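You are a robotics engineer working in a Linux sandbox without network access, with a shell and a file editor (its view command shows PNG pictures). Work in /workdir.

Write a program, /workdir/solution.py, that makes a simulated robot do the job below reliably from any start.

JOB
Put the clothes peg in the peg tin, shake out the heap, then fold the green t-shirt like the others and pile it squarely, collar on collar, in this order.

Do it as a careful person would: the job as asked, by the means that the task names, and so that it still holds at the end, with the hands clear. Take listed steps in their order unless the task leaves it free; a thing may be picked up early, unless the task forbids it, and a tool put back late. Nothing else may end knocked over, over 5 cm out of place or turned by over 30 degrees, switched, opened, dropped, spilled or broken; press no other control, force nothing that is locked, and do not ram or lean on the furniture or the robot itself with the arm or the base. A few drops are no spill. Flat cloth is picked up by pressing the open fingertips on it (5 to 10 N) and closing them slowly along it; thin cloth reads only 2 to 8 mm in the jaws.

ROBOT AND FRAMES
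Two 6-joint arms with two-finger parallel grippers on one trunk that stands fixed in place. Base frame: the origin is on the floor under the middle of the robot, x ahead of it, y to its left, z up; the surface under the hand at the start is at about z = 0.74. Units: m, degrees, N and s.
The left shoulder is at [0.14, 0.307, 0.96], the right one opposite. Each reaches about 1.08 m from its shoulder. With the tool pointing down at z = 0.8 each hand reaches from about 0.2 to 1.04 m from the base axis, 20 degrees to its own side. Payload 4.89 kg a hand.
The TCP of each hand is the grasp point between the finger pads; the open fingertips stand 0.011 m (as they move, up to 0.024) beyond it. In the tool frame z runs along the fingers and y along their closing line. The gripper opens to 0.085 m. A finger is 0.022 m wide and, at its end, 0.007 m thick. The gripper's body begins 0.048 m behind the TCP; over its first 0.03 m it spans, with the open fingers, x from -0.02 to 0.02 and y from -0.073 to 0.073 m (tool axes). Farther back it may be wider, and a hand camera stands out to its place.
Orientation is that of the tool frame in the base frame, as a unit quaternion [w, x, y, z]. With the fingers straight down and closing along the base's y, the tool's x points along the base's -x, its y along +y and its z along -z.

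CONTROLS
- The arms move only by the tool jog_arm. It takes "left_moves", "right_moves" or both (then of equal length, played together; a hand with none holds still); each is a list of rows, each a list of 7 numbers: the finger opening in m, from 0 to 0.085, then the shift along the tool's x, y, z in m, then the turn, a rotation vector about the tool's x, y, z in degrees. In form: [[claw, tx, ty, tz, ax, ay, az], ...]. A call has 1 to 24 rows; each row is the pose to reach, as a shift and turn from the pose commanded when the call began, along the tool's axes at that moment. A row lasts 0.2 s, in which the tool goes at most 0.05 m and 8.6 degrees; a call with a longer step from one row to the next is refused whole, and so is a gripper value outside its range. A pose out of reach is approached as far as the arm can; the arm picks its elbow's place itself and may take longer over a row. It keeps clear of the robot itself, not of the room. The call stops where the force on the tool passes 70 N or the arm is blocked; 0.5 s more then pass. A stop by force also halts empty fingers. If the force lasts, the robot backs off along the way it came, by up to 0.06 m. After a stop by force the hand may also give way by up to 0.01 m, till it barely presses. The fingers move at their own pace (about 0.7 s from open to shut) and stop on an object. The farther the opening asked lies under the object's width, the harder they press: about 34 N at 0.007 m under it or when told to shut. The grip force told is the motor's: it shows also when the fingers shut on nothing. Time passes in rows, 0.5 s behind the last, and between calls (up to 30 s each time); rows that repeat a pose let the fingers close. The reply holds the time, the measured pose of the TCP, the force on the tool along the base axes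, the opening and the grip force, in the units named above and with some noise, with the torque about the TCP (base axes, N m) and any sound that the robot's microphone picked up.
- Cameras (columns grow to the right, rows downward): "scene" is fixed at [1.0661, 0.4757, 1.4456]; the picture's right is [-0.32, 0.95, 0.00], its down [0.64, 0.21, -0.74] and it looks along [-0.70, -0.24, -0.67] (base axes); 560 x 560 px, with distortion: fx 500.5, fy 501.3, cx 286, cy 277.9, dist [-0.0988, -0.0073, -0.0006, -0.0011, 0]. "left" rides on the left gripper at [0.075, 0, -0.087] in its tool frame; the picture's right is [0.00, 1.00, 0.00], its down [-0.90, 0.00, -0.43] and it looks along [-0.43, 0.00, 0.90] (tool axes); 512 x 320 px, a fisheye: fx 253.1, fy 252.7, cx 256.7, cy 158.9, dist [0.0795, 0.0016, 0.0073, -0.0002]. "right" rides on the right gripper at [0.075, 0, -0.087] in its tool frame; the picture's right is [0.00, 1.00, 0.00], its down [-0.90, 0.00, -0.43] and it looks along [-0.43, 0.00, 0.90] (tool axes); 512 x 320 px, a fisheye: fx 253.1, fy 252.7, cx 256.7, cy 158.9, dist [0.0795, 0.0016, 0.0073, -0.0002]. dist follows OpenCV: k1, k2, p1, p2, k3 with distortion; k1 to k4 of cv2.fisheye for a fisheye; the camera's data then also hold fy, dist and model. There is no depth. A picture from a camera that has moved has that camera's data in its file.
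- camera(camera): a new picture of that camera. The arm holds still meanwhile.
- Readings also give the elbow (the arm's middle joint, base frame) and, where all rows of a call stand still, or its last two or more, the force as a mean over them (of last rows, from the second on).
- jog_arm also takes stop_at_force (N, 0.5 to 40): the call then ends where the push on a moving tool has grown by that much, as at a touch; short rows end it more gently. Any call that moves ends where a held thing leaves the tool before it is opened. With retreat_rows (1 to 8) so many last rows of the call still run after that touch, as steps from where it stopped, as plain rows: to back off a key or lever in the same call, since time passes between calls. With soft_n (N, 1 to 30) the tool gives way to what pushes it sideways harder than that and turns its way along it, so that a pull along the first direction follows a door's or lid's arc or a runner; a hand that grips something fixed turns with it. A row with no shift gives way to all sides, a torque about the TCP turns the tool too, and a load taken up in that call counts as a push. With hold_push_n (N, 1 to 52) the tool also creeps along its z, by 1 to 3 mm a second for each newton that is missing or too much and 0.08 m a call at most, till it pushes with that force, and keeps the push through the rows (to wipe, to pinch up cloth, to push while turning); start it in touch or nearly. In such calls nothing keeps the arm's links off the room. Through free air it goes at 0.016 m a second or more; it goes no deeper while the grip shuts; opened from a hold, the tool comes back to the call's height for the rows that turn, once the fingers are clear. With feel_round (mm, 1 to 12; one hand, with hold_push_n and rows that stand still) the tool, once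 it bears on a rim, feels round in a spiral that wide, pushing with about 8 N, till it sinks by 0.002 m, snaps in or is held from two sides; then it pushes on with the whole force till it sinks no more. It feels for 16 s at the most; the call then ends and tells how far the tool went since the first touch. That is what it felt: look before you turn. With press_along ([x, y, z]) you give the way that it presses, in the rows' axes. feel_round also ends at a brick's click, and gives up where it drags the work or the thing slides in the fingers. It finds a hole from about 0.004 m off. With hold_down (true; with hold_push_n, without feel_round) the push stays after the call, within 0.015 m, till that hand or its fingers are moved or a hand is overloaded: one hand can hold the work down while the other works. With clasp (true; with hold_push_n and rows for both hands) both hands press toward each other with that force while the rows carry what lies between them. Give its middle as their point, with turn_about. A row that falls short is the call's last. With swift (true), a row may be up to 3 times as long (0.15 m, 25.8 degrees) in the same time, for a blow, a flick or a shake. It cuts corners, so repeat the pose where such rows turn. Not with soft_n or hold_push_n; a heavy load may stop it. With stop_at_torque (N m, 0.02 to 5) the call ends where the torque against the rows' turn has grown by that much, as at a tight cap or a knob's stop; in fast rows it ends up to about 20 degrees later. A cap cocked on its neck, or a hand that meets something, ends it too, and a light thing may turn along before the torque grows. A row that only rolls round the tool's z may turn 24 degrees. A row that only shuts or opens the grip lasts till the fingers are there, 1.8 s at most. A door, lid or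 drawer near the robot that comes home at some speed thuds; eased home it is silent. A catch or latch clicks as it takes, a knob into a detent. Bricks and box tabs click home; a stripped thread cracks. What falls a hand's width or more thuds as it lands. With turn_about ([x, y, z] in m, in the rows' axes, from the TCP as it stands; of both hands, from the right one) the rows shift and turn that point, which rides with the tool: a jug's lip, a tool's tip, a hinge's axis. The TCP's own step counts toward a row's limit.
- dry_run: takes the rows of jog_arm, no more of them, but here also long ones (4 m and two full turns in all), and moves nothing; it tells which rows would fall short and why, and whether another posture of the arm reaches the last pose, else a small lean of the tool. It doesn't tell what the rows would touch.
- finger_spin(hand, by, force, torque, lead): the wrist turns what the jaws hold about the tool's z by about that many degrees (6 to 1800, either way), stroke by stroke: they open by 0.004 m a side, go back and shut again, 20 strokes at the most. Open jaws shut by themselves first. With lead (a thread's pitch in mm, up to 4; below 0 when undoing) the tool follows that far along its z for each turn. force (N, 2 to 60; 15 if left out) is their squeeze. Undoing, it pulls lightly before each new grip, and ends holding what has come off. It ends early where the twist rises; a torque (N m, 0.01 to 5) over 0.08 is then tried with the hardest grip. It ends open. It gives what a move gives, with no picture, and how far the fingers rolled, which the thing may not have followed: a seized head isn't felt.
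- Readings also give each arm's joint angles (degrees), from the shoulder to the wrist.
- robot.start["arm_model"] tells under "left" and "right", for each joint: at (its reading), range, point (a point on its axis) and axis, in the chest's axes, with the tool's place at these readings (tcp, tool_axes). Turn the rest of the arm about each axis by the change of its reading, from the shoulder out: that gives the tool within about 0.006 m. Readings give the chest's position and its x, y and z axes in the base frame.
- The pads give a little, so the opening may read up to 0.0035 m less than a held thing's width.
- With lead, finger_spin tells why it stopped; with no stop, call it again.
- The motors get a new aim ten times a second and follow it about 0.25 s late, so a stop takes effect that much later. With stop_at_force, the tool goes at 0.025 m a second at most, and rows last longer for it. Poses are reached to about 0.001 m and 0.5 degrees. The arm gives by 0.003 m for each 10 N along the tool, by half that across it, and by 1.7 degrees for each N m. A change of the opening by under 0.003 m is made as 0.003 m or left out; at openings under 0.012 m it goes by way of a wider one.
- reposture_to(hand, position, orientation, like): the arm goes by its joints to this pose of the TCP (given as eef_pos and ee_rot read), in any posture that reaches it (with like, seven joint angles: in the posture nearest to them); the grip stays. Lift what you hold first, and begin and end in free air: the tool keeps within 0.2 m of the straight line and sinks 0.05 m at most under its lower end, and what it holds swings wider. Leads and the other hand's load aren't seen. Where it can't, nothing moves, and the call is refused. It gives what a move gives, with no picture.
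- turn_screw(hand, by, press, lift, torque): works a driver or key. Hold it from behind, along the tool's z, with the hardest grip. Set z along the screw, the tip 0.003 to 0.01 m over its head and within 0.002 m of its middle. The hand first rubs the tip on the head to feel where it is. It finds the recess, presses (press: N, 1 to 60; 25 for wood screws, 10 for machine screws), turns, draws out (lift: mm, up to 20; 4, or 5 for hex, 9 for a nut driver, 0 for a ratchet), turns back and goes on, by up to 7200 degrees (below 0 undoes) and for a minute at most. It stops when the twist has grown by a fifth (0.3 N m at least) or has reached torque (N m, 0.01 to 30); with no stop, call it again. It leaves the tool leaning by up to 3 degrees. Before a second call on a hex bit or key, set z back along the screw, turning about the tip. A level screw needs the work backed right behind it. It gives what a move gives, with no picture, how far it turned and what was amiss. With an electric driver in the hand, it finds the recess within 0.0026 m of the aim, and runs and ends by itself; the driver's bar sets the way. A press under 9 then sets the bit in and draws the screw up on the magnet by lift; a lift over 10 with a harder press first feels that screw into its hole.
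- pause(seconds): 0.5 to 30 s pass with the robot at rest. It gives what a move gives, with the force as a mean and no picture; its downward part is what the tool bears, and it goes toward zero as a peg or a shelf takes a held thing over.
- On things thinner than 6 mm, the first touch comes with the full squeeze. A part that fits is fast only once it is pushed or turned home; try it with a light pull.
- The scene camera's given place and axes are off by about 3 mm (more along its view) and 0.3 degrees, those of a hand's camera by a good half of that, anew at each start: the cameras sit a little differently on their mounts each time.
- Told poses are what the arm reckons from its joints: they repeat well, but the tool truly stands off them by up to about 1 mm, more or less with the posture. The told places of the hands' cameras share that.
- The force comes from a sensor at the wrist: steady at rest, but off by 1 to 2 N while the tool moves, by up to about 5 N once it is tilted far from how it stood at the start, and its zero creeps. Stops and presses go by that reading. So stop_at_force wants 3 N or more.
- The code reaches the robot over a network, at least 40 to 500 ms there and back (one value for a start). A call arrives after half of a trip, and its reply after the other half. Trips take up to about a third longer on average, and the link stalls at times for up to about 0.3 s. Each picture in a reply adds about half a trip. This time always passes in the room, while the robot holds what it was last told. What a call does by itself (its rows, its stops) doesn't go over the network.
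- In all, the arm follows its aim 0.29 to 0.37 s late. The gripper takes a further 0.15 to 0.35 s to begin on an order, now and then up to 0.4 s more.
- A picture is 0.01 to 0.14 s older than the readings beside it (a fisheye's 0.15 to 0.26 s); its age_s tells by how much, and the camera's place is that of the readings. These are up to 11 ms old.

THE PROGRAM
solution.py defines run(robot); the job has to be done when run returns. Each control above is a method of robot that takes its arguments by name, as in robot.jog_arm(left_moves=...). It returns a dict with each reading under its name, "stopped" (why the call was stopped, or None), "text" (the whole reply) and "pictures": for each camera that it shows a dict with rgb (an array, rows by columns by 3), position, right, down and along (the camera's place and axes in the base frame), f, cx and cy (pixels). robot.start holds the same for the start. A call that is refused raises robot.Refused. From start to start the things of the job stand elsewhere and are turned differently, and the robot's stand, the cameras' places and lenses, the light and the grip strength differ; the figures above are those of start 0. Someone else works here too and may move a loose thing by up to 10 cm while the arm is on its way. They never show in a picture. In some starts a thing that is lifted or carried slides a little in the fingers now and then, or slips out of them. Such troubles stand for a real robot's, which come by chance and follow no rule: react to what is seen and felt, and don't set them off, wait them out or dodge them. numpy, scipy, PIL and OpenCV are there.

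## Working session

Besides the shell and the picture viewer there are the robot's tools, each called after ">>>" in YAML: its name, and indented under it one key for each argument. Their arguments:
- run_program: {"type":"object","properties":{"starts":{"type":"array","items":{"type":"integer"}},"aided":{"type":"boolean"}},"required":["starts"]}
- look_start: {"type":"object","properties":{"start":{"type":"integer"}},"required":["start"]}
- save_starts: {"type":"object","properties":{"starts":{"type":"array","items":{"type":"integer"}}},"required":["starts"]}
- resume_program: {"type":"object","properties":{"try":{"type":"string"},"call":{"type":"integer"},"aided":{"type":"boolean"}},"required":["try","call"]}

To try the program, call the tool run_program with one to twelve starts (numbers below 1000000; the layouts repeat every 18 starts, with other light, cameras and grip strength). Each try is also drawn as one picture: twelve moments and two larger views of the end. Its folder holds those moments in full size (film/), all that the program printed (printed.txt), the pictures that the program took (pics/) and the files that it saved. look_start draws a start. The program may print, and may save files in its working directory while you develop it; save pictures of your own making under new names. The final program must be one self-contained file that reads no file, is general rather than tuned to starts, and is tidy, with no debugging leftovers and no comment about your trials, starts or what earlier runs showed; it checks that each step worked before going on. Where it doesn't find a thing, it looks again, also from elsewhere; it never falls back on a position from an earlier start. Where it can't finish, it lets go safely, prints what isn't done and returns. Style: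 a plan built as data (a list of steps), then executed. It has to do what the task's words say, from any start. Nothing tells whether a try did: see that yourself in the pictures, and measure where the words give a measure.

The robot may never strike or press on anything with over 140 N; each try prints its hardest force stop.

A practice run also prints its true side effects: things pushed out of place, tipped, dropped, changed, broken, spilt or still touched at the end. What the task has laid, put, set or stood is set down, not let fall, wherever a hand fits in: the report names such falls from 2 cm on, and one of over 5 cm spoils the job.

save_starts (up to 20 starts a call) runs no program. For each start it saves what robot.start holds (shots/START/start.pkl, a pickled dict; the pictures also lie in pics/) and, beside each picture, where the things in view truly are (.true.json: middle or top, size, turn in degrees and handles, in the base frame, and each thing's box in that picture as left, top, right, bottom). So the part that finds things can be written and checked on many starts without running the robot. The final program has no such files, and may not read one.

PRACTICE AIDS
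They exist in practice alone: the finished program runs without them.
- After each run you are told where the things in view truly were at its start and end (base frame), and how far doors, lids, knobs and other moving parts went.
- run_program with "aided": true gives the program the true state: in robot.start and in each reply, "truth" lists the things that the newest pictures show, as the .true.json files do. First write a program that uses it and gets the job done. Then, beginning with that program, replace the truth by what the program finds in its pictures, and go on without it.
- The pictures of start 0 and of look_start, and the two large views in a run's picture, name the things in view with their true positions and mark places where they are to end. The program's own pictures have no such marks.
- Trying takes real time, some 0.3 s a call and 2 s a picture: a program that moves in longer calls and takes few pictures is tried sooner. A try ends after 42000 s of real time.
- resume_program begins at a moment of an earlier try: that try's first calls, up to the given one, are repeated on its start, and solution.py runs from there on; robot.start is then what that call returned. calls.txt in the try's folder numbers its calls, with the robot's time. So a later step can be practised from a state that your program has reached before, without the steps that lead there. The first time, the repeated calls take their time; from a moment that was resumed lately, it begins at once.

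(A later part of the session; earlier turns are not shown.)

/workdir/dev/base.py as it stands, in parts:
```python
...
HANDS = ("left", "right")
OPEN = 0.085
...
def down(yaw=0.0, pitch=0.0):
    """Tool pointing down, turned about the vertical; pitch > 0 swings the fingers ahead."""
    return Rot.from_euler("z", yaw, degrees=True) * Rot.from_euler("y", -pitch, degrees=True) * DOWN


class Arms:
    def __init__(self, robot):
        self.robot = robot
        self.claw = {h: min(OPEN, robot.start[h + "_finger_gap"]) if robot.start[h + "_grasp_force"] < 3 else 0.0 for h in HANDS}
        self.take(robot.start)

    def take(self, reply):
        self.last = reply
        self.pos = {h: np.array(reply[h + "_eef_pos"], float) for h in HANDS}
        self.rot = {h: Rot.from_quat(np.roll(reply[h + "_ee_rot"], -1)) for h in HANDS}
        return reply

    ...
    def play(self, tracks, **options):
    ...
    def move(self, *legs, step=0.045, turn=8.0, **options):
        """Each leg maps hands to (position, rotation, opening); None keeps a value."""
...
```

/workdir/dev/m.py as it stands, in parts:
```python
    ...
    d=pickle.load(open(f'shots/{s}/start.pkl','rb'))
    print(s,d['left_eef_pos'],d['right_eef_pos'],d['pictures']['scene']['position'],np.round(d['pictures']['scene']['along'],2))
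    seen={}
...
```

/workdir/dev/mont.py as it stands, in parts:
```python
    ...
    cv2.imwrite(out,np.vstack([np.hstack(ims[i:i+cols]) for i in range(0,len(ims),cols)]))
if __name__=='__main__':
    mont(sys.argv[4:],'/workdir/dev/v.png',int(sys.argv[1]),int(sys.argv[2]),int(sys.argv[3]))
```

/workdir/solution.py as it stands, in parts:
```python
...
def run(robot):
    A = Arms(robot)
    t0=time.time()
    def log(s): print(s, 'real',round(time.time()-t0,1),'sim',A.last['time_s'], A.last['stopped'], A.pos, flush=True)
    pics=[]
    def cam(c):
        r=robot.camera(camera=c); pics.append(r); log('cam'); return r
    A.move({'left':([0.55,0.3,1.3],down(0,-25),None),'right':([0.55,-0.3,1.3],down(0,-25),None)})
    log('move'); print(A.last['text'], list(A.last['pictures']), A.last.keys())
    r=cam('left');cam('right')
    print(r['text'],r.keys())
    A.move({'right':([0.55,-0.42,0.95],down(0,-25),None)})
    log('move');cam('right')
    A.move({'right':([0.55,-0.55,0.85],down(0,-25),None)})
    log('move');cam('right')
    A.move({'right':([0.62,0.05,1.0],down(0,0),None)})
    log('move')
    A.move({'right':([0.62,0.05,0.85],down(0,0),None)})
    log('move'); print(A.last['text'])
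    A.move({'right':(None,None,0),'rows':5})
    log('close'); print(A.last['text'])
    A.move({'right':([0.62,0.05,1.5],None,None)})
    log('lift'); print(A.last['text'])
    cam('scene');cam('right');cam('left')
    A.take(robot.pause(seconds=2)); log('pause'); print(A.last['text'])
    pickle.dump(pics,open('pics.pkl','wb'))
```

View /workdir/dev/v.png

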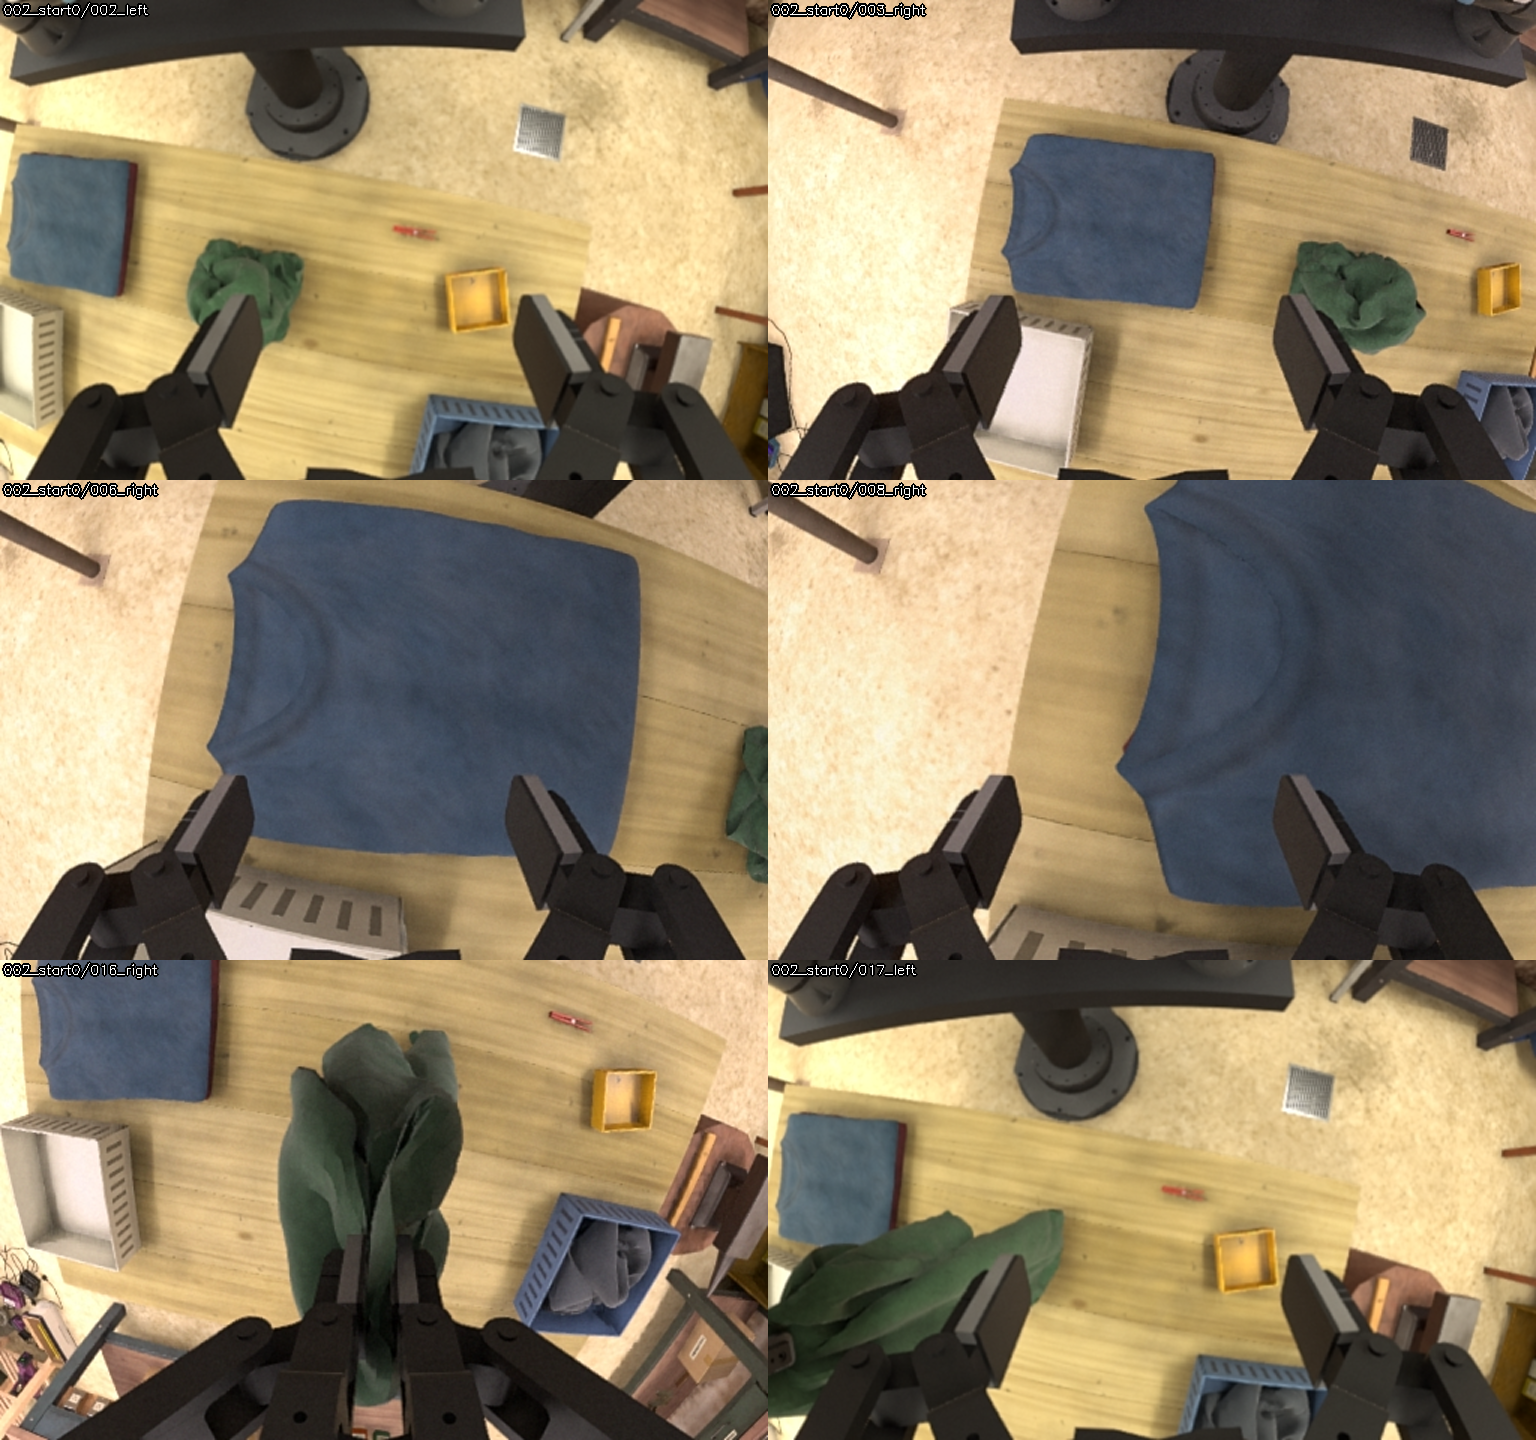

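>>> run_program:
  starts: [0,1,2,3,4,5,6,7,8,9,10,11]
  aided: true

```text
start 0: the program ran to its end; ended at 4 s after 3 calls; force stops 0; side effects: none; picture: runs/003_start0/film.png
truly, at the start (base frame, m): clothes peg middle [0.515, 0.351, 0.746], turned -100.0 degrees; peg tin top [0.633, 0.462, 0.744], turned -83.0 degrees; green work t-shirt middle [0.624, 0.057, 0.795], its own corners (two of the hem, then the upper outer ends) [[0.548, 0.106, 0.742], [0.584, 0.081, 0.742], [0.543, 0.027, 0.758], [0.54, 0.044, 0.741]], the middle of its top edge [0.641, 0.046, 0.837], 10% lying open; peg tin middle [0.633, 0.462, 0.76], turned -83.0 degrees
truly, at the end (base frame, m): clothes peg middle [0.515, 0.351, 0.746], turned -100.0 degrees; peg tin top [0.633, 0.462, 0.744], turned -83.0 degrees; green work t-shirt middle [0.624, 0.057, 0.795], its own corners (two of the hem, then the upper outer ends) [[0.548, 0.106, 0.742], [0.584, 0.081, 0.742], [0.543, 0.027, 0.758], [0.54, 0.044, 0.741]], the middle of its top edge [0.641, 0.046, 0.837], 10% lying open
T0 1799023178.0185094 2
move real 2.4 sim 2.5 None {'left': array([0.6199, 0.4715, 1.249 ]), 'right': array([ 0.62  , -0.3013,  1.2497])}
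T1 1799023183.1492488

start 1: the program ran to its end; ended at 4 s after 3 calls; force stops 0; side effects: none; picture: runs/003_start1/film.png
truly, at the start (base frame, m): clothes peg middle [0.281, 0.218, 0.737], turned 88.0 degrees; peg tin top [0.367, 0.318, 0.735], turned -93.0 degrees; green work t-shirt middle [0.497, 0.005, 0.786], its own corners (two of the hem, then the upper outer ends) [[0.583, -0.021, 0.733], [0.542, -0.007, 0.733], [0.566, 0.056, 0.749], [0.574, 0.041, 0.732]], the middle of its top edge [0.478, 0.011, 0.827], 10% lying open; peg tin middle [0.367, 0.318, 0.751], turned -93.0 degrees; grey work shorts middle [0.691, 0.509, 0.771], its own corners (two of the hem, then the upper outer ends) [[0.657, 0.452, 0.738], [0.762, 0.423, 0.738], [0.744, 0.611, 0.738], [0.625, 0.531, 0.738]], the middle of its top edge [0.599, 0.59, 0.737], 20% lying open; small laundry basket middle [0.693, 0.51, 0.776], turned -85.0 degrees
truly, at the end (base frame, m): clothes peg middle [0.281, 0.218, 0.737], turned 88.0 degrees; peg tin top [0.367, 0.318, 0.735], turned -93.0 degrees; green work t-shirt middle [0.497, 0.005, 0.786], its own corners (two of the hem, then the upper outer ends) [[0.583, -0.021, 0.733], [0.542, -0.007, 0.733], [0.566, 0.056, 0.749], [0.574, 0.041, 0.732]], the middle of its top edge [0.478, 0.011, 0.827], 10% lying open
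T0 1799023140.7841752 2
move real 2.6 sim 2.6 None {'left': array([0.6198, 0.2711, 1.25  ]), 'right': array([ 0.6194, -0.3222,  1.2498])}
T1 1799023146.3786657

start 2: the program ran to its end; ended at 4 s after 3 calls; force stops 0; side effects: none; picture: runs/003_start2/film.png
truly, at the start (base frame, m): clothes peg middle [0.394, 0.279, 0.756], turned -5.0 degrees; peg tin top [0.42, 0.455, 0.754], turned 54.0 degrees; green work t-shirt middle [0.579, 0.074, 0.79], its own corners (two of the hem, then the upper outer ends) [[0.69, 0.08, 0.752], [0.568, 0.046, 0.751], [0.671, 0.174, 0.753], [0.658, 0.007, 0.751]], the middle of its top edge [0.462, 0.106, 0.753], 12% lying open; peg tin middle [0.42, 0.455, 0.77], turned 54.0 degrees; grey work shorts middle [0.819, 0.56, 0.79], its own corners (two of the hem, then the upper outer ends) [[0.779, 0.506, 0.756], [0.881, 0.467, 0.756], [0.881, 0.656, 0.756], [0.755, 0.587, 0.756]], the middle of its top edge [0.734, 0.649, 0.756], 20% lying open; small laundry basket middle [0.821, 0.56, 0.795], turned -90.0 degrees
truly, at the end (base frame, m): clothes peg middle [0.394, 0.279, 0.756], turned -5.0 degrees; peg tin top [0.42, 0.455, 0.754], turned 54.0 degrees; green work t-shirt middle [0.579, 0.074, 0.79], its own corners (two of the hem, then the upper outer ends) [[0.69, 0.08, 0.752], [0.568, 0.046, 0.751], [0.671, 0.174, 0.753], [0.658, 0.007, 0.751]], the middle of its top edge [0.462, 0.106, 0.753], 12% lying open
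T0 1799023178.0138803 2
move real 2.8 sim 2.6 None {'left': array([0.6193, 0.4745, 1.2496]), 'right': array([ 0.6198, -0.3034,  1.2507])}
T1 1799023183.296049

start 3: the program ran to its end; ended at 3 s after 3 calls; force stops 0; side effects: none; picture: runs/003_start3/film.png
truly, at the start (base frame, m): clothes peg middle [0.687, 0.372, 0.738], turned 142.0 degrees; peg tin top [0.747, 0.513, 0.736], turned -77.0 degrees; green work t-shirt middle [0.798, 0.104, 0.786], its own corners (two of the hem, then the upper outer ends) [[0.873, 0.054, 0.733], [0.837, 0.079, 0.733], [0.879, 0.133, 0.749], [0.882, 0.116, 0.733]], the middle of its top edge [0.781, 0.115, 0.828], 10% lying open; folded blue t-shirt middle [0.627, -0.332, 0.761], turned 171.0 degrees; folded red t-shirt middle [0.624, -0.339, 0.741], turned 169.0 degrees
truly, at the end (base frame, m): clothes peg middle [0.687, 0.372, 0.738], turned 142.0 degrees; peg tin top [0.747, 0.513, 0.736], turned -77.0 degrees; green work t-shirt middle [0.798, 0.104, 0.786], its own corners (two of the hem, then the upper outer ends) [[0.873, 0.054, 0.733], [0.837, 0.079, 0.733], [0.879, 0.133, 0.749], [0.882, 0.116, 0.733]], the middle of its top edge [0.781, 0.115, 0.828], 10% lying open
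T0 1799023140.9049256 2
move real 3.2 sim 3.2 None {'left': array([0.6196, 0.3725, 1.2505]), 'right': array([ 0.62  , -0.3766,  1.2497])}
T1 1799023146.4387488

start 4: the program ran to its end; ended at 4 s after 3 calls; force stops 0; side effects: none; picture: runs/003_start4/film.png
truly, at the start (base frame, m): clothes peg middle [0.506, 0.237, 0.75], turned -85.0 degrees; peg tin top [0.491, 0.382, 0.748], turned -84.0 degrees; green work t-shirt middle [0.609, 0.02, 0.784], its own corners (two of the hem, then the upper outer ends) [[0.498, 0.025, 0.746], [0.623, 0.047, 0.745], [0.507, -0.07, 0.747], [0.537, 0.095, 0.745]], the middle of its top edge [0.722, -0.024, 0.747], 12% lying open; peg tin middle [0.491, 0.382, 0.764], turned -84.0 degrees; folded blue t-shirt middle [0.518, -0.422, 0.773], turned 179.0 degrees; folded red t-shirt middle [0.518, -0.429, 0.753], turned 177.0 degrees
truly, at the end (base frame, m): clothes peg middle [0.506, 0.237, 0.75], turned -85.0 degrees; peg tin top [0.491, 0.382, 0.748], turned -84.0 degrees; green work t-shirt middle [0.609, 0.02, 0.784], its own corners (two of the hem, then the upper outer ends) [[0.498, 0.025, 0.746], [0.623, 0.047, 0.745], [0.507, -0.07, 0.747], [0.537, 0.095, 0.745]], the middle of its top edge [0.722, -0.024, 0.747], 12% lying open
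T0 1799023137.2373276 2
move real 2.6 sim 2.7 None {'left': array([0.62  , 0.4   , 1.2497]), 'right': array([ 0.6195, -0.3954,  1.2496])}
T1 1799023142.50065

start 5: the program ran to its end; ended at 4 s after 3 calls; force stops 0; side effects: none; picture: runs/003_start5/film.png
truly, at the start (base frame, m): clothes peg middle [0.544, 0.269, 0.75], turned 117.0 degrees; peg tin top [0.632, 0.394, 0.748], turned -91.0 degrees; green work t-shirt middle [0.716, 0.035, 0.785], its own corners (two of the hem, then the upper outer ends) [[0.827, 0.031, 0.747], [0.702, 0.008, 0.746], [0.816, 0.127, 0.748], [0.789, -0.039, 0.746]], the middle of its top edge [0.602, 0.077, 0.747], 12% lying open; peg tin middle [0.632, 0.394, 0.764], turned -91.0 degrees
truly, at the end (base frame, m): clothes peg middle [0.544, 0.269, 0.75], turned 117.0 degrees; peg tin top [0.632, 0.394, 0.748], turned -91.0 degrees; green work t-shirt middle [0.716, 0.035, 0.785], its own corners (two of the hem, then the upper outer ends) [[0.827, 0.031, 0.747], [0.702, 0.008, 0.746], [0.816, 0.127, 0.748], [0.789, -0.039, 0.746]], the middle of its top edge [0.602, 0.077, 0.747], 12% lying open
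T0 1799023135.7222419 2
move real 3.4 sim 3.4 None {'left': array([0.6197, 0.2244, 1.2503]), 'right': array([ 0.6206, -0.3308,  1.25  ])}
T1 1799023141.568236

start 6: the program ran to its end; ended at 4 s after 3 calls; force stops 0; side effects: none; picture: runs/003_start6/film.png
truly, at the start (base frame, m): clothes peg middle [0.409, 0.261, 0.741], turned 61.0 degrees; peg tin top [0.459, 0.405, 0.739], turned -74.0 degrees; green work t-shirt middle [0.524, 0.016, 0.789], its own corners (two of the hem, then the upper outer ends) [[0.442, 0.056, 0.736], [0.481, 0.036, 0.736], [0.447, -0.023, 0.752], [0.442, -0.006, 0.736]], the middle of its top edge [0.542, 0.007, 0.831], 10% lying open; peg tin middle [0.459, 0.405, 0.755], turned -74.0 degrees; grey work shorts middle [0.812, 0.473, 0.774], its own corners (two of the hem, then the upper outer ends) [[0.768, 0.422, 0.741], [0.867, 0.376, 0.741], [0.88, 0.565, 0.741], [0.749, 0.504, 0.741]], the middle of its top edge [0.733, 0.567, 0.741], 20% lying open; small laundry basket middle [0.814, 0.473, 0.78], turned -94.0 degrees
truly, at the end (base frame, m): clothes peg middle [0.409, 0.261, 0.741], turned 61.0 degrees; peg tin top [0.459, 0.405, 0.739], turned -74.0 degrees; green work t-shirt middle [0.524, 0.016, 0.789], its own corners (two of the hem, then the upper outer ends) [[0.442, 0.056, 0.736], [0.481, 0.036, 0.736], [0.447, -0.023, 0.752], [0.442, -0.006, 0.736]], the middle of its top edge [0.542, 0.007, 0.831], 10% lying open
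T0 1799023140.6078339 2
move real 2.4 sim 2.5 None {'left': array([0.619 , 0.3564, 1.2498]), 'right': array([ 0.6195, -0.338 ,  1.2506])}
T1 1799023146.0606549

start 7: the program ran to its end; ended at 3 s after 3 calls; force stops 0; side effects: none; picture: runs/003_start7/film.png
truly, at the start (base frame, m): clothes peg middle [0.345, 0.351, 0.738], turned -172.0 degrees; peg tin top [0.427, 0.528, 0.736], turned -61.0 degrees; green work t-shirt middle [0.499, 0.147, 0.772], its own corners (two of the hem, then the upper outer ends) [[0.388, 0.147, 0.734], [0.511, 0.174, 0.733], [0.401, 0.052, 0.735], [0.423, 0.218, 0.733]], the middle of its top edge [0.614, 0.108, 0.735], 12% lying open; peg tin middle [0.427, 0.528, 0.752], turned -61.0 degrees; grey work shorts middle [0.78, 0.605, 0.772], its own corners (two of the hem, then the upper outer ends) [[0.737, 0.554, 0.738], [0.837, 0.51, 0.738], [0.847, 0.699, 0.738], [0.717, 0.636, 0.738]], the middle of its top edge [0.701, 0.699, 0.738], 20% lying open
truly, at the end (base frame, m): clothes peg middle [0.345, 0.351, 0.738], turned -172.0 degrees; peg tin top [0.427, 0.528, 0.736], turned -61.0 degrees; green work t-shirt middle [0.499, 0.147, 0.772], its own corners (two of the hem, then the upper outer ends) [[0.388, 0.147, 0.734], [0.511, 0.174, 0.733], [0.401, 0.052, 0.735], [0.423, 0.218, 0.733]], the middle of its top edge [0.614, 0.108, 0.735], 12% lying open
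T0 1799023140.8394442 2
move real 2.6 sim 2.6 None {'left': array([0.6193, 0.4088, 1.2494]), 'right': array([ 0.6198, -0.2156,  1.2499])}
T1 1799023146.1800268

start 8: the program ran to its end; ended at 4 s after 3 calls; force stops 0; side effects: none; picture: runs/003_start8/film.png
truly, at the start (base frame, m): clothes peg middle [0.527, 0.295, 0.754], turned 35.0 degrees; peg tin top [0.601, 0.399, 0.752], turned -134.0 degrees; green work t-shirt middle [0.61, 0.006, 0.788], its own corners (two of the hem, then the upper outer ends) [[0.501, 0.026, 0.75], [0.628, 0.03, 0.749], [0.497, -0.07, 0.751], [0.549, 0.089, 0.749]], the middle of its top edge [0.716, -0.054, 0.751], 12% lying open; peg tin middle [0.601, 0.399, 0.768], turned -134.0 degrees; folded blue t-shirt middle [0.462, -0.43, 0.777], turned 163.0 degrees
truly, at the end (base frame, m): clothes peg middle [0.527, 0.295, 0.754], turned 35.0 degrees; peg tin top [0.601, 0.399, 0.752], turned -134.0 degrees; green work t-shirt middle [0.61, 0.006, 0.788], its own corners (two of the hem, then the upper outer ends) [[0.501, 0.026, 0.75], [0.628, 0.03, 0.749], [0.497, -0.07, 0.751], [0.549, 0.089, 0.749]], the middle of its top edge [0.716, -0.054, 0.751], 12% lying open
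T0 1799023179.181212 2
move real 2.5 sim 2.6 None {'left': array([0.6195, 0.2799, 1.2501]), 'right': array([ 0.6198, -0.4077,  1.2505])}
T1 1799023184.9539475

start 9: the program ran to its end; ended at 4 s after 3 calls; force stops 0; side effects: none; picture: runs/003_start9/film.png
truly, at the start (base frame, m): clothes peg middle [0.35, 0.38, 0.746], turned 14.0 degrees; peg tin top [0.33, 0.531, 0.744], turned -71.0 degrees; green work t-shirt middle [0.5, 0.137, 0.78], its own corners (two of the hem, then the upper outer ends) [[0.61, 0.149, 0.742], [0.49, 0.109, 0.741], [0.587, 0.242, 0.743], [0.582, 0.075, 0.741]], the middle of its top edge [0.381, 0.163, 0.743], 12% lying open; peg tin middle [0.33, 0.531, 0.76], turned -71.0 degrees; folded blue t-shirt middle [0.458, -0.333, 0.769], turned -178.0 degrees
truly, at the end (base frame, m): clothes peg middle [0.35, 0.38, 0.746], turned 14.0 degrees; peg tin top [0.33, 0.531, 0.744], turned -71.0 degrees; green work t-shirt middle [0.5, 0.137, 0.78], its own corners (two of the hem, then the upper outer ends) [[0.61, 0.149, 0.742], [0.49, 0.109, 0.741], [0.587, 0.242, 0.743], [0.582, 0.075, 0.741]], the middle of its top edge [0.381, 0.163, 0.743], 12% lying open
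T0 1799023178.9801958 2
move real 3.1 sim 3.4 None {'left': array([0.6194, 0.4438, 1.2496]), 'right': array([ 0.6198, -0.2829,  1.2506])}
T1 1799023184.657554

start 10: the program ran to its end; ended at 4 s after 3 calls; force stops 0; side effects: none; picture: runs/003_start10/film.png
truly, at the start (base frame, m): clothes peg middle [0.361, 0.359, 0.746], turned -107.0 degrees; peg tin top [0.457, 0.487, 0.744], turned -87.0 degrees; green work t-shirt middle [0.499, 0.164, 0.781], its own corners (two of the hem, then the upper outer ends) [[0.388, 0.158, 0.743], [0.51, 0.191, 0.742], [0.406, 0.064, 0.744], [0.421, 0.231, 0.742]], the middle of its top edge [0.616, 0.13, 0.743], 12% lying open; peg tin middle [0.457, 0.487, 0.76], turned -87.0 degrees
truly, at the end (base frame, m): clothes peg middle [0.361, 0.359, 0.746], turned -107.0 degrees; peg tin top [0.457, 0.487, 0.744], turned -87.0 degrees; green work t-shirt middle [0.499, 0.164, 0.781], its own corners (two of the hem, then the upper outer ends) [[0.388, 0.158, 0.743], [0.51, 0.191, 0.742], [0.406, 0.064, 0.744], [0.421, 0.231, 0.742]], the middle of its top edge [0.616, 0.13, 0.743], 12% lying open
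T0 1799023179.5876112 2
move real 3.1 sim 3.2 None {'left': array([0.6201, 0.4817, 1.2503]), 'right': array([ 0.6199, -0.2792,  1.25  ])}
T1 1799023185.1574974

start 11: the program ran to its end; ended at 3 s after 3 calls; force stops 0; side effects: none; picture: runs/003_start11/film.png
truly, at the start (base frame, m): clothes peg middle [0.316, 0.269, 0.739], turned 157.0 degrees; peg tin top [0.408, 0.458, 0.737], turned 140.0 degrees; green work t-shirt middle [0.507, 0.115, 0.773], its own corners (two of the hem, then the upper outer ends) [[0.398, 0.095, 0.735], [0.515, 0.144, 0.734], [0.428, 0.004, 0.736], [0.42, 0.171, 0.734]], the middle of its top edge [0.627, 0.098, 0.736], 12% lying open; grey work shorts middle [0.701, 0.617, 0.773], its own corners (two of the hem, then the upper outer ends) [[0.668, 0.559, 0.74], [0.774, 0.533, 0.739], [0.75, 0.721, 0.74], [0.633, 0.636, 0.739]], the middle of its top edge [0.606, 0.695, 0.739], 20% lying open; peg tin middle [0.408, 0.458, 0.753], turned 140.0 degrees; small laundry basket middle [0.703, 0.618, 0.778], turned -83.0 degrees
truly, at the end (base frame, m): clothes peg middle [0.316, 0.269, 0.739], turned 157.0 degrees; peg tin top [0.408, 0.458, 0.737], turned 140.0 degrees; green work t-shirt middle [0.507, 0.115, 0.773], its own corners (two of the hem, then the upper outer ends) [[0.398, 0.095, 0.735], [0.515, 0.144, 0.734], [0.428, 0.004, 0.736], [0.42, 0.171, 0.734]], the middle of its top edge [0.627, 0.098, 0.736], 12% lying open
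T0 1799023179.3538828 2
move real 2.8 sim 2.7 None {'left': array([0.6199, 0.4858, 1.2503]), 'right': array([ 0.6193, -0.2339,  1.2502])}
T1 1799023184.7108598
```

```bash
cd /workdir; head -12 dev/load.txt | cut -c1-15 | tr '\n' ';'; cat > dev/a.py <<'E'
from util import *
ims=[]
for s in [0,1,2,3,4,5,8,9,11]:
    z=json.load(open(f'/workdir/shots/{s}/pics/000_scene.true.json'))['things'][0]['foot_top_z'][0]
    fl=sorted(glob.glob(f'/workdir/runs/003_start{s}/pics/*left.png'))[-1];fr=sorted(glob.glob(f'/workdir/runs/003_start{s}/pics/*right.png'))[-1]
    k=dict(x0=0.0,x1=1.35,y0=-0.8,y1=0.85,res=0.003)
    a=ortho(loadview(fl),z,**k);b=ortho(loadview(fr),z,**k)
    m=(a.sum(2)>170)&((np.arange(a.shape[1])[None]>285)|(b.sum(2)<170))
    ims.append(label(grid(np.where(m[...,None],a,b),0.0,-0.8),s,30))
save(tile(ims,3))
E
cd dev; python3 a.py
```

```text
0.00 0.00 0.00 ;0.00 0.00 0.00 ;0.00 0.00 0.00 ;0.00 0.00 0.00 ;0.00 0.00 0.00 ;0.00 0.00 0.00 ;0.00 0.00 0.00 ;0.00 0.00 0.00 ;0.32 0.07 0.02 ;0.30 0.06 0.02 ;0.27 0.06 0.02 ;0.25 0.06 0.02 ;
```

View /workdir/dev/v.png

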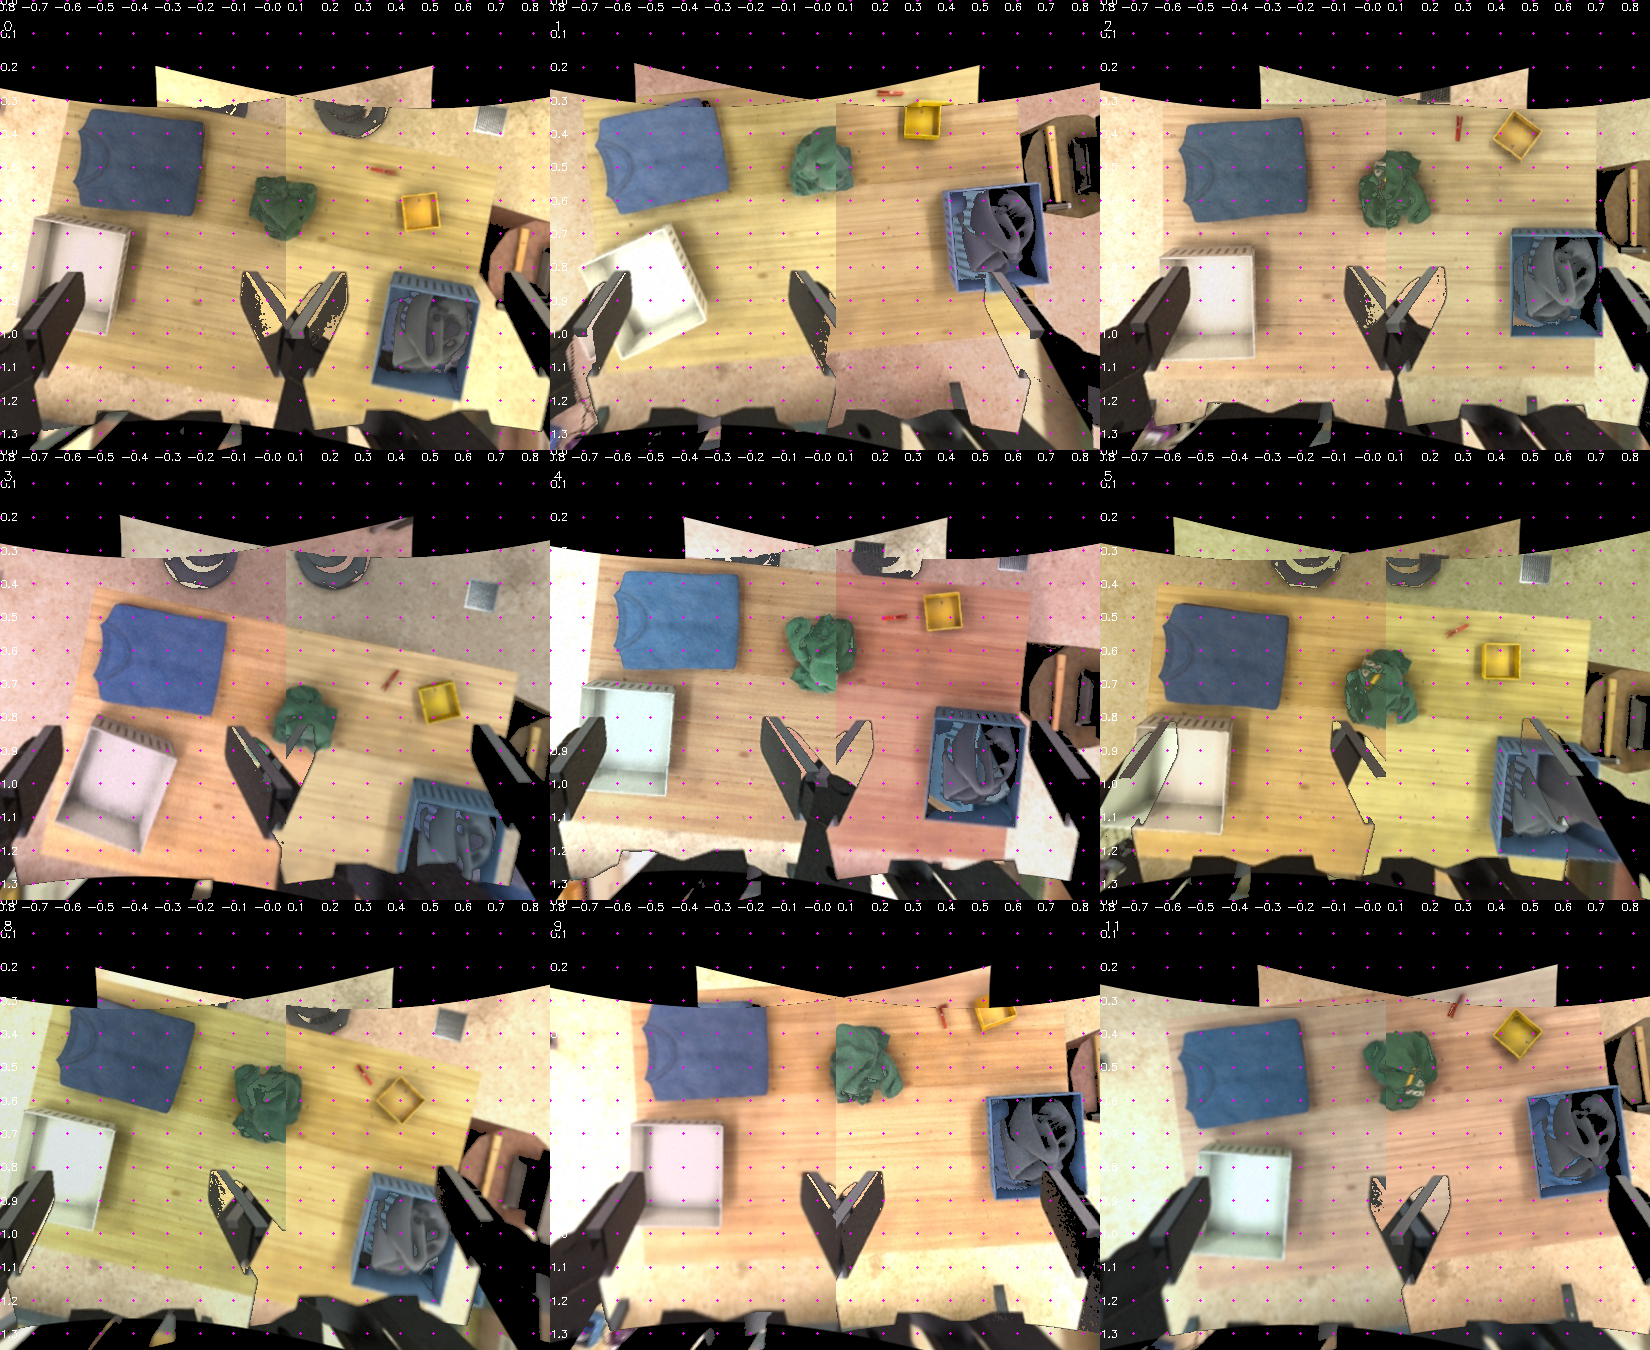

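```bash
cd /workdir && cat > dev/kin.py <<'E'


SIDE = {"left": 1.0, "right": -1.0}
OTHER = {"left": "right", "right": "left"}
BASE = {h: np.array([0.06, 0.42 * SIDE[h], 0.96]) for h in HANDS}


def azimuth(h, p):
    d = np.asarray(p, float)[:2] - BASE[h][:2]
    return np.degrees(np.arctan2(d[1], d[0]) + SIDE[h] * np.arcsin(min(1.0, 0.134 / np.linalg.norm(d))))


def stretch(h, p, r):
    """Shoulder to wrist distance (0.817 at most), wrist bend and roll."""
    x, _, z = r.as_matrix().T
    w = np.asarray(p, float) - 0.242 * z
    a = np.radians(azimuth(h, w))
    n = np.array([-np.sin(a), np.cos(a), 0])
    link = np.cross(z, n)
    link /= np.linalg.norm(link)
    d = w - 0.1 * link - BASE[h]
    return np.linalg.norm(d - n * (d @ n)), np.degrees(np.arccos(z @ n)), np.degrees(np.arctan2(np.cross(-link, x) @ z, -link @ x))


def radial(h, p, pitch=0.0, roll=0.0):
    return down(azimuth(h, p), pitch) * Rot.from_euler("z", roll, degrees=True)
E
cat > dev/lab.py <<'E'


import time, pickle
class Lab(Arms):
    def __init__(self, robot):
        super().__init__(robot)
        self.t0=time.time(); self.rec=[]; self.n=0
        self.tr={t['name']:t for t in robot.start.get('truth',[]) } if isinstance(robot.start.get('truth'),list) else {t['name']:t for t in robot.start.get('truth',{}).get('things',[])}
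        self.logf=open('log.txt','w')
    def say(self,*a):
        print(*a,file=self.logf,flush=True)
    def log(self,s):
        l=self.last
        extra=[x for x in l['text'].split('\n') if not x.startswith(('time_s','left_','right_','chest','left joints','right joints'))]
        self.say(f"[{time.time()-self.t0:5.0f}|{l['time_s']:5.1f}] {s}", *[f"{h[0]}:{np.round(self.pos[h],3).tolist()} F{l[h+'_ft_force']} g{l[h+'_finger_gap']}/{l[h+'_grasp_force']}" for h in HANDS], l['stopped'] or '', extra or '')
    def cam(self,c,tag=''):
        r=self.robot.camera(camera=c)
        t=r.get('truth') or []
        t=t['things'] if isinstance(t,dict) else t
        for x in t: self.tr[x['name']]=x
        sh=[x for x in t if 'green' in x['name']]
        self.rec.append(dict(tag=tag,cam=c,pic=r['pictures'][c],shirt=sh[0] if sh else None,pos=dict(self.pos),time=self.last['time_s']))
        self.say('   pic',len(self.rec)-1,c,tag,(sh[0]['own_corners'],sh[0]['neck'],sh[0]['lies_open'],sh[0]['top_z']) if sh else None)
        return View(r['pictures'][c])
    def dump(self): pickle.dump(self.rec,open('rec.pkl','wb'))
    @property
    def shirt(self): return self.tr['green work t-shirt']
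    def corners(self): return np.array(self.shirt['own_corners'])
E
cat > dev/e1.py <<'E'


def V(*a): return np.array(a,float)
def near_yaw(h,p,yaw,mod=180):
    a=azimuth(h,p); return a+(yaw-a+mod/2)%mod-mod/2
def run(robot):
    A=Lab(robot)
    try: go(A,robot)
    except Exception:
        import traceback; A.say(traceback.format_exc())
    A.dump()
def go(A,robot):
    zt=A.tr['clothes peg']['foot_top_z'][0]
    C=np.array(A.shirt['centre']);C[2]=zt
    key=round(robot.start['left_eef_pos'][0],3)
    var={0.561:(1,0),0.595:(1,1),0.542:(1,2),0.445:(2,0),0.366:(2,1),0.367:(2,1),0.568:(2,2)}[key]
    A.say('var',var)
    def P(x,y,z): return C+V(x,y,z)
    def watch(h):
        p=P(-0.15,SIDE[h]*0.42,0.3); return (p,down(-SIDE[h]*60,55),OPEN)
    def high(h,y=0):
        p=P(-0.03,y,0);p[2]=1.70; return (p,radial(h,p,90),None)
    def pinch(h,xy,yaw,mode,w=0.06):
        r=down(near_yaw(h,xy,yaw))
        p=V(xy[0],xy[1],zt+0.035)
        A.move({h:(p+V(0,0,0.08),r,w)},{h:(p,r,w),'step':0.04},step=0.1,turn=20,swift=True);A.log('above')
        A.move({h:(p-V(0,0,0.03),r,w)},stop_at_force=4);A.log('touch')
        p=A.pos[h].copy()
        if mode==0:
            A.play({h:[(p,r,0)]*2},hold_push_n=7)
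        elif mode==1:
            A.play({h:[(p+V(0,0,0.001*(i+1)),r,max(0,w*(1-(i+1)/6))) for i in range(8)]},hold_push_n=7)
        else:
            A.play({h:[(p+V(0,0,0.002*(i+1)),r,max(0,w*(1-(i+1)/3))) for i in range(4)]},hold_push_n=7)
        A.log('pinched')
    def hang_lay(h):
        o=OTHER[h]
        A.cam(o,'hang');A.cam('scene','hang')
        c=A.corners();k=np.argmin(c[:,2]);L=A.pos[h][2]-c[k,2];A.say('lowest',k,L)
        p1=P(-0.03,-SIDE[h]*0.1,L);p2=P(-0.03,SIDE[h]*0.25,L-0.27)
        v=P(-0.1,-SIDE[h]*0.2,0.3)
        A.move({h:(p1,radial(h,p1,90),None)},{h:(p2,radial(h,p2,80),None),o:(v,down(0,-10),OPEN)},step=0.05,turn=12,swift=True);A.log('trail')
        A.cam(o,'trail');A.cam('scene','trail')
        c=A.corners()
        pinch(o,c[k,:2]+V(0,SIDE[h]*0.02),0,var[1]);A.cam(o,'pinched')
        return k
    def swap(h):
        o=OTHER[h]
        p=P(-0.03,SIDE[h]*0.2,0.35);q=P(-0.03,-SIDE[h]*0.12,0.45)
        A.move({h:(p,radial(h,p,40),None),o:(q,radial(o,q,40),None)},step=0.08,turn=15,swift=True);A.log('both');A.cam(o,'both')
        A.move({h:(p+V(0,0,0.01),None,OPEN),'rows':2},{h:(p,None,OPEN),'rows':2},{h:watch(h),o:high(o)},{'rows':3},step=0.08,turn=15,swift=True);A.log('swap')
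    def spread(d,z=1.3,x=-0.03,pitch=60):
        return {h:(V(C[0]+x,C[1]+SIDE[h]*d/2,z),down(-SIDE[h]*15,pitch),None) for h in HANDS}
    def tighten(d,z):
        A.move(spread(d,z),step=0.08,turn=15,swift=True);A.log('spread')
        A.move(spread(d+0.3,z),stop_at_force=4);A.log('tight')
        return A.pos['left'][1]-A.pos['right'][1]
    def survey(tag):
        A.move({h:(A.pos[h]+V(0,0,0.01),None,OPEN) for h in HANDS}|{'rows':3},{h:(A.pos[h]+V(0,0,0.1),None,OPEN) for h in HANDS}|{'rows':3},
           {h:(P(-0.05,SIDE[h]*0.2,0.48),down(0,-12),OPEN) for h in HANDS},step=0.1,turn=20,swift=True);A.log('survey')
        for c in ('left','right','scene'):A.cam(c,tag)
    h='right'
    A.move({h:(P(0,0,0.22),radial(h,C),OPEN),'left':watch('left')},{h:(P(0,0,0.07),None,None)});A.log('down')
    A.move({h:(None,None,0)});A.log('shut')
    A.move({h:(P(0,0,0.3),None,None)},{h:high(h)},{'rows':3},step=0.08,turn=15,swift=True);A.log('high')
    if var[0]==1:
        held={}
        held['left']=hang_lay('right');swap('right')
        held['right']=hang_lay('left')
        A.move({'right':(A.pos['right']+V(0,0,0.2),None,None)},step=0.08,swift=True)
        d=tighten(0.72,1.35)
        for c in ('left','right','scene'):A.cam(c,'diag')
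        d-=0.03
        A.move(spread(d,1.3,0.3),spread(d,zt+0.1,-0.24,40),step=0.06,turn=15,swift=True);A.log('laid')
        for c in ('left','right','scene'):A.cam(c,'laid')
        survey('diag')
    else:
        def air(o,k):
            A.cam(o,'hang');A.cam('scene','hang')
            c=A.corners()
            if k is None:k=int(np.argmin(c[:2,2]))
            up=A.pos[OTHER[o]]-c[k];up/=np.linalg.norm(up)
            p=c[k]+0.02*up; r=radial(o,p,60); z=r.apply([0,0,1])
            A.move({o:(p-0.1*z,r,OPEN)},step=0.08,turn=15,swift=True);A.cam(o,'near');A.cam('scene','near')
            p=A.corners()[k]+0.02*up
            A.move({o:(p+0.01*z,r,OPEN)},{o:(None,None,0)});A.log('air');A.cam(o,'air')
            return k
        k=air('left',None)
        p=P(-0.03,-0.2,0.4);q=P(-0.03,0.12,0.45)
        swap('right')
        p=high('left')[0]
        for a in (30,60,-25):
            A.move({'left':(p-V(0,0,0.05),down(azimuth('left',p)+a,90),None)},{'rows':2},turn=15,swift=True);A.log('turn');A.cam('right','turn')
        air('right',1-k)
        d=tighten(0.38,1.52)-0.01
        for c in ('left','right','scene'):A.cam(c,'hem')
        if var[1]==0:
            A.move(spread(d,1.45,0.25),spread(d,1.2,0.25),spread(d,zt+0.04,-0.22,30),step=0.06,turn=15,swift=True)
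        else:
            A.move(spread(d,1.4,-0.1)|{'step':0.05},spread(d,1.25,0.32)|{'step':0.148},spread(d,zt+0.2,0.15,45)|{'step':0.148},spread(d,zt+0.04,-0.22,30),step=0.06,turn=15,swift=True)
        A.log('laid');A.cam('scene','laid')
        survey('flat')
        c=A.corners()
        k=int(np.argmin(c[:2,1]))
        xy=c[k,:2]+V(0.25,0.1)
        pinch('right',xy,0,var[1])
        A.move({'right':(A.pos['right']+V(0,0,0.12),None,None),'left':(P(-0.3,0.15,0.1),down(-50,50),None)},step=0.06,turn=15,swift=True);A.log('lift')
        for c in ('left','right','scene'):A.cam(c,'lift')
E
cat dev/base.py dev/cam.py dev/kin.py dev/lab.py dev/e1.py > solution.py
cat > dev/fake.py <<'E'
"""Kinematics-only stand-in, to catch coding errors and reach problems before a slow try."""
import sys,pickle,json,numpy as np,os
from scipy.spatial.transform import Rotation as Rot
ns={}
exec(open('/workdir/dev/base.py').read()+open('/workdir/dev/kin.py').read(),ns)
class Fake:
    class Refused(Exception): pass
    def __init__(s,n):
        s.start=pickle.load(open(f'/workdir/shots/{n}/start.pkl','rb'))
        s.truth=sum([json.load(open(f'/workdir/shots/{n}/pics/000_{c}.true.json'))['things'] for c in ('scene','left','right')],[])
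        s.start['truth']=s.truth; s.s=dict(s.start); s.s['text']=''
    def camera(s,camera): return {'pictures':s.start['pictures'],'truth':s.truth}
    def pause(s,seconds): s.s['time_s']+=seconds; return dict(s.s)
    def jog_arm(s,left_moves=None,right_moves=None,swift=False,**k):
        s.s['text']=''
        for h,m in (('left',left_moves),('right',right_moves)):
            if not m: continue
            assert len(m)<=24
            p0=np.array(s.s[h+'_eef_pos']);r0=Rot.from_quat(np.roll(s.s[h+'_ee_rot'],-1));pp,pr=p0,r0
            for row in m:
                p=p0+r0.apply(row[1:4]);r=r0*Rot.from_rotvec(row[4:],degrees=True);f=3 if swift else 1
                assert np.linalg.norm(p-pp)<=0.05*f+1e-6 and np.degrees((pr.inv()*r).magnitude())<=8.6*f,(p,pp)
                a,b,c=ns['stretch'](h,p,r)
                if a>0.812 or abs(b-90)>70 or abs(c)>172: s.s['text']=f'REACH {h} {p.round(2)} {a:.3f} {b:.0f} {c:.0f}'
                pp,pr=p,r
            s.s[h+'_eef_pos']=p.tolist();s.s[h+'_ee_rot']=np.roll(r.as_quat(),1).tolist();s.s[h+'_finger_gap']=max(row[0],0.004);n=len(m)
        s.s['time_s']+=0.2*n+0.9
        return dict(s.s)
if __name__=='__main__':
    os.makedirs('/tmp/fk',exist_ok=True);os.chdir('/tmp/fk')
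    for n in sys.argv[1:]:
        g={};exec(open('/workdir/solution.py').read(),g);g['run'](Fake(int(n)))
        L=open('log.txt').read().split('\n')
        print(n,[l[:28]+l[l.find('REACH'):] for l in L if 'REACH' in l]);print('\n'.join(l[:150] for l in L[-8:] if 'pic' not in l))
E
python3 dev/fake.py 2 6 4 17 9 16; python3 -c "
import pickle;print(type(pickle.load(open('runs/003_start0/truth.pkl','rb'))[0]))"
```

```text
2 ["[    0| 12.0] trail l:[0.479REACH right [0.55 0.17 1.7 ] 0.821 90 -0']"]
[    0| 43.0] survey l:[0.529, 0.274, 1.23] F[0.0, 0.0, 0.0] g0.085/0.1 r:[0.529, -0.126, 1.23] F[0.0, 0.0, 0.0] g0.085/0.0  ['']

6 []
[    0| 45.6] survey l:[0.474, 0.216, 1.215] F[0.0, 0.0, 0.0] g0.085/0.0 r:[0.474, -0.184, 1.215] F[0.0, 0.0, 0.0] g0.085/0.0  ['']

4 []
[    0| 44.0] survey l:[0.559, 0.22, 1.224] F[0.0, 0.0, 0.0] g0.085/0.2 r:[0.559, -0.18, 1.224] F[0.0, 0.0, 0.0] g0.085/0.1  ['']

17 ["[    0| 22.3] turn l:[0.574,REACH left [0.57 0.07 1.65] 0.828 8 -0']", "[    0| 43.9] above l:[0.554REACH right [0.94 0.14 0.78] 0.934 90 25']", "[    0| 45.0] touch l:[0.554REACH right [0.94 0.14 0.75] 0.933 90 25']", "[    0| 46.3] pinched l:[0.5REACH right [0.94 0.14 0.75] 0.933 90 25']", "[    0| 48.8] lift l:[0.304,REACH right [0.94 0.14 0.87] 0.945 90 25']"]
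[    0| 43.9] above l:[0.554, 0.269, 1.228] F[0.0, 0.0, 0.0] g0.085/0.1 r:[0.939, 0.137, 0.783] F[0.0, 0.0, 0.0] g0.06/0.0  ['REACH right [0.94 0.14 0
[    0| 45.0] touch l:[0.554, 0.269, 1.228] F[0.0, 0.0, 0.0] g0.085/0.1 r:[0.939, 0.137, 0.753] F[0.0, 0.0, 0.0] g0.06/0.0  ['REACH right [0.94 0.14 0
[    0| 46.3] pinched l:[0.554, 0.269, 1.228] F[0.0, 0.0, 0.0] g0.085/0.1 r:[0.939, 0.137, 0.753] F[0.0, 0.0, 0.0] g0.004/0.0  ['REACH right [0.94 0.1
[    0| 48.8] lift l:[0.304, 0.219, 0.848] F[0.0, 0.0, 0.0] g0.085/0.1 r:[0.939, 0.137, 0.873] F[0.0, 0.0, 0.0] g0.004/0.0  ['REACH right [0.94 0.14 0

9 ["[    0| 22.3] turn l:[0.47, REACH left [0.47 0.14 1.65] 0.760 2 0']", "[    0| 24.8] turn l:[0.47, REACH left [0.47 0.14 1.65] 0.722 17 -0']", "[    0| 43.5] above l:[0.45,REACH right [0.74 0.21 0.77] 0.819 90 34']", "[    0| 44.6] touch l:[0.45,REACH right [0.74 0.21 0.74] 0.817 90 34']", "[    0| 47.1] pinched l:[0.4REACH right [0.74 0.21 0.75] 0.817 90 34']", "[    0| 49.6] lift l:[0.2, 0REACH right [0.74 0.21 0.87] 0.831 90 34']"]
[    0| 43.5] above l:[0.45, 0.337, 1.22] F[0.0, 0.0, 0.0] g0.085/0.0 r:[0.74, 0.209, 0.775] F[0.0, 0.0, 0.0] g0.06/0.1  ['REACH right [0.74 0.21 0.77
[    0| 44.6] touch l:[0.45, 0.337, 1.22] F[0.0, 0.0, 0.0] g0.085/0.0 r:[0.74, 0.209, 0.745] F[0.0, 0.0, 0.0] g0.06/0.1  ['REACH right [0.74 0.21 0.74
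[    0| 47.1] pinched l:[0.45, 0.337, 1.22] F[0.0, 0.0, 0.0] g0.085/0.0 r:[0.74, 0.209, 0.753] F[0.0, 0.0, 0.0] g0.004/0.1  ['REACH right [0.74 0.21 0
[    0| 49.6] lift l:[0.2, 0.287, 0.84] F[0.0, 0.0, 0.0] g0.085/0.0 r:[0.74, 0.209, 0.873] F[0.0, 0.0, 0.0] g0.004/0.1  ['REACH right [0.74 0.21 0.87]

16 ["[    0| 22.3] turn l:[0.518,REACH left [0.52 0.05 1.65] 0.809 7 -0']"]
[    0| 43.1] above l:[0.498, 0.247, 1.218] F[0.0, 0.0, 0.0] g0.085/0.0 r:[0.687, 0.141, 0.773] F[0.0, 0.0, 0.0] g0.06/0.0  ['']
[    0| 44.2] touch l:[0.498, 0.247, 1.218] F[0.0, 0.0, 0.0] g0.085/0.0 r:[0.687, 0.141, 0.743] F[0.0, 0.0, 0.0] g0.06/0.0  ['']
[    0| 45.9] pinched l:[0.498, 0.247, 1.218] F[0.0, 0.0, 0.0] g0.085/0.0 r:[0.687, 0.141, 0.751] F[0.0, 0.0, 0.0] g0.004/0.0  ['']
[    0| 48.4] lift l:[0.248, 0.197, 0.838] F[0.0, 0.0, 0.0] g0.085/0.0 r:[0.687, 0.141, 0.871] F[0.0, 0.0, 0.0] g0.004/0.0  ['']

<class 'list'>
```

```bash
cd /workdir && sed -i 's/for a in (30,60,-25):/for a in (22,-28):/' dev/e1.py && cat dev/base.py dev/cam.py dev/kin.py dev/lab.py dev/e1.py > solution.py
```

```text
(no output)
```

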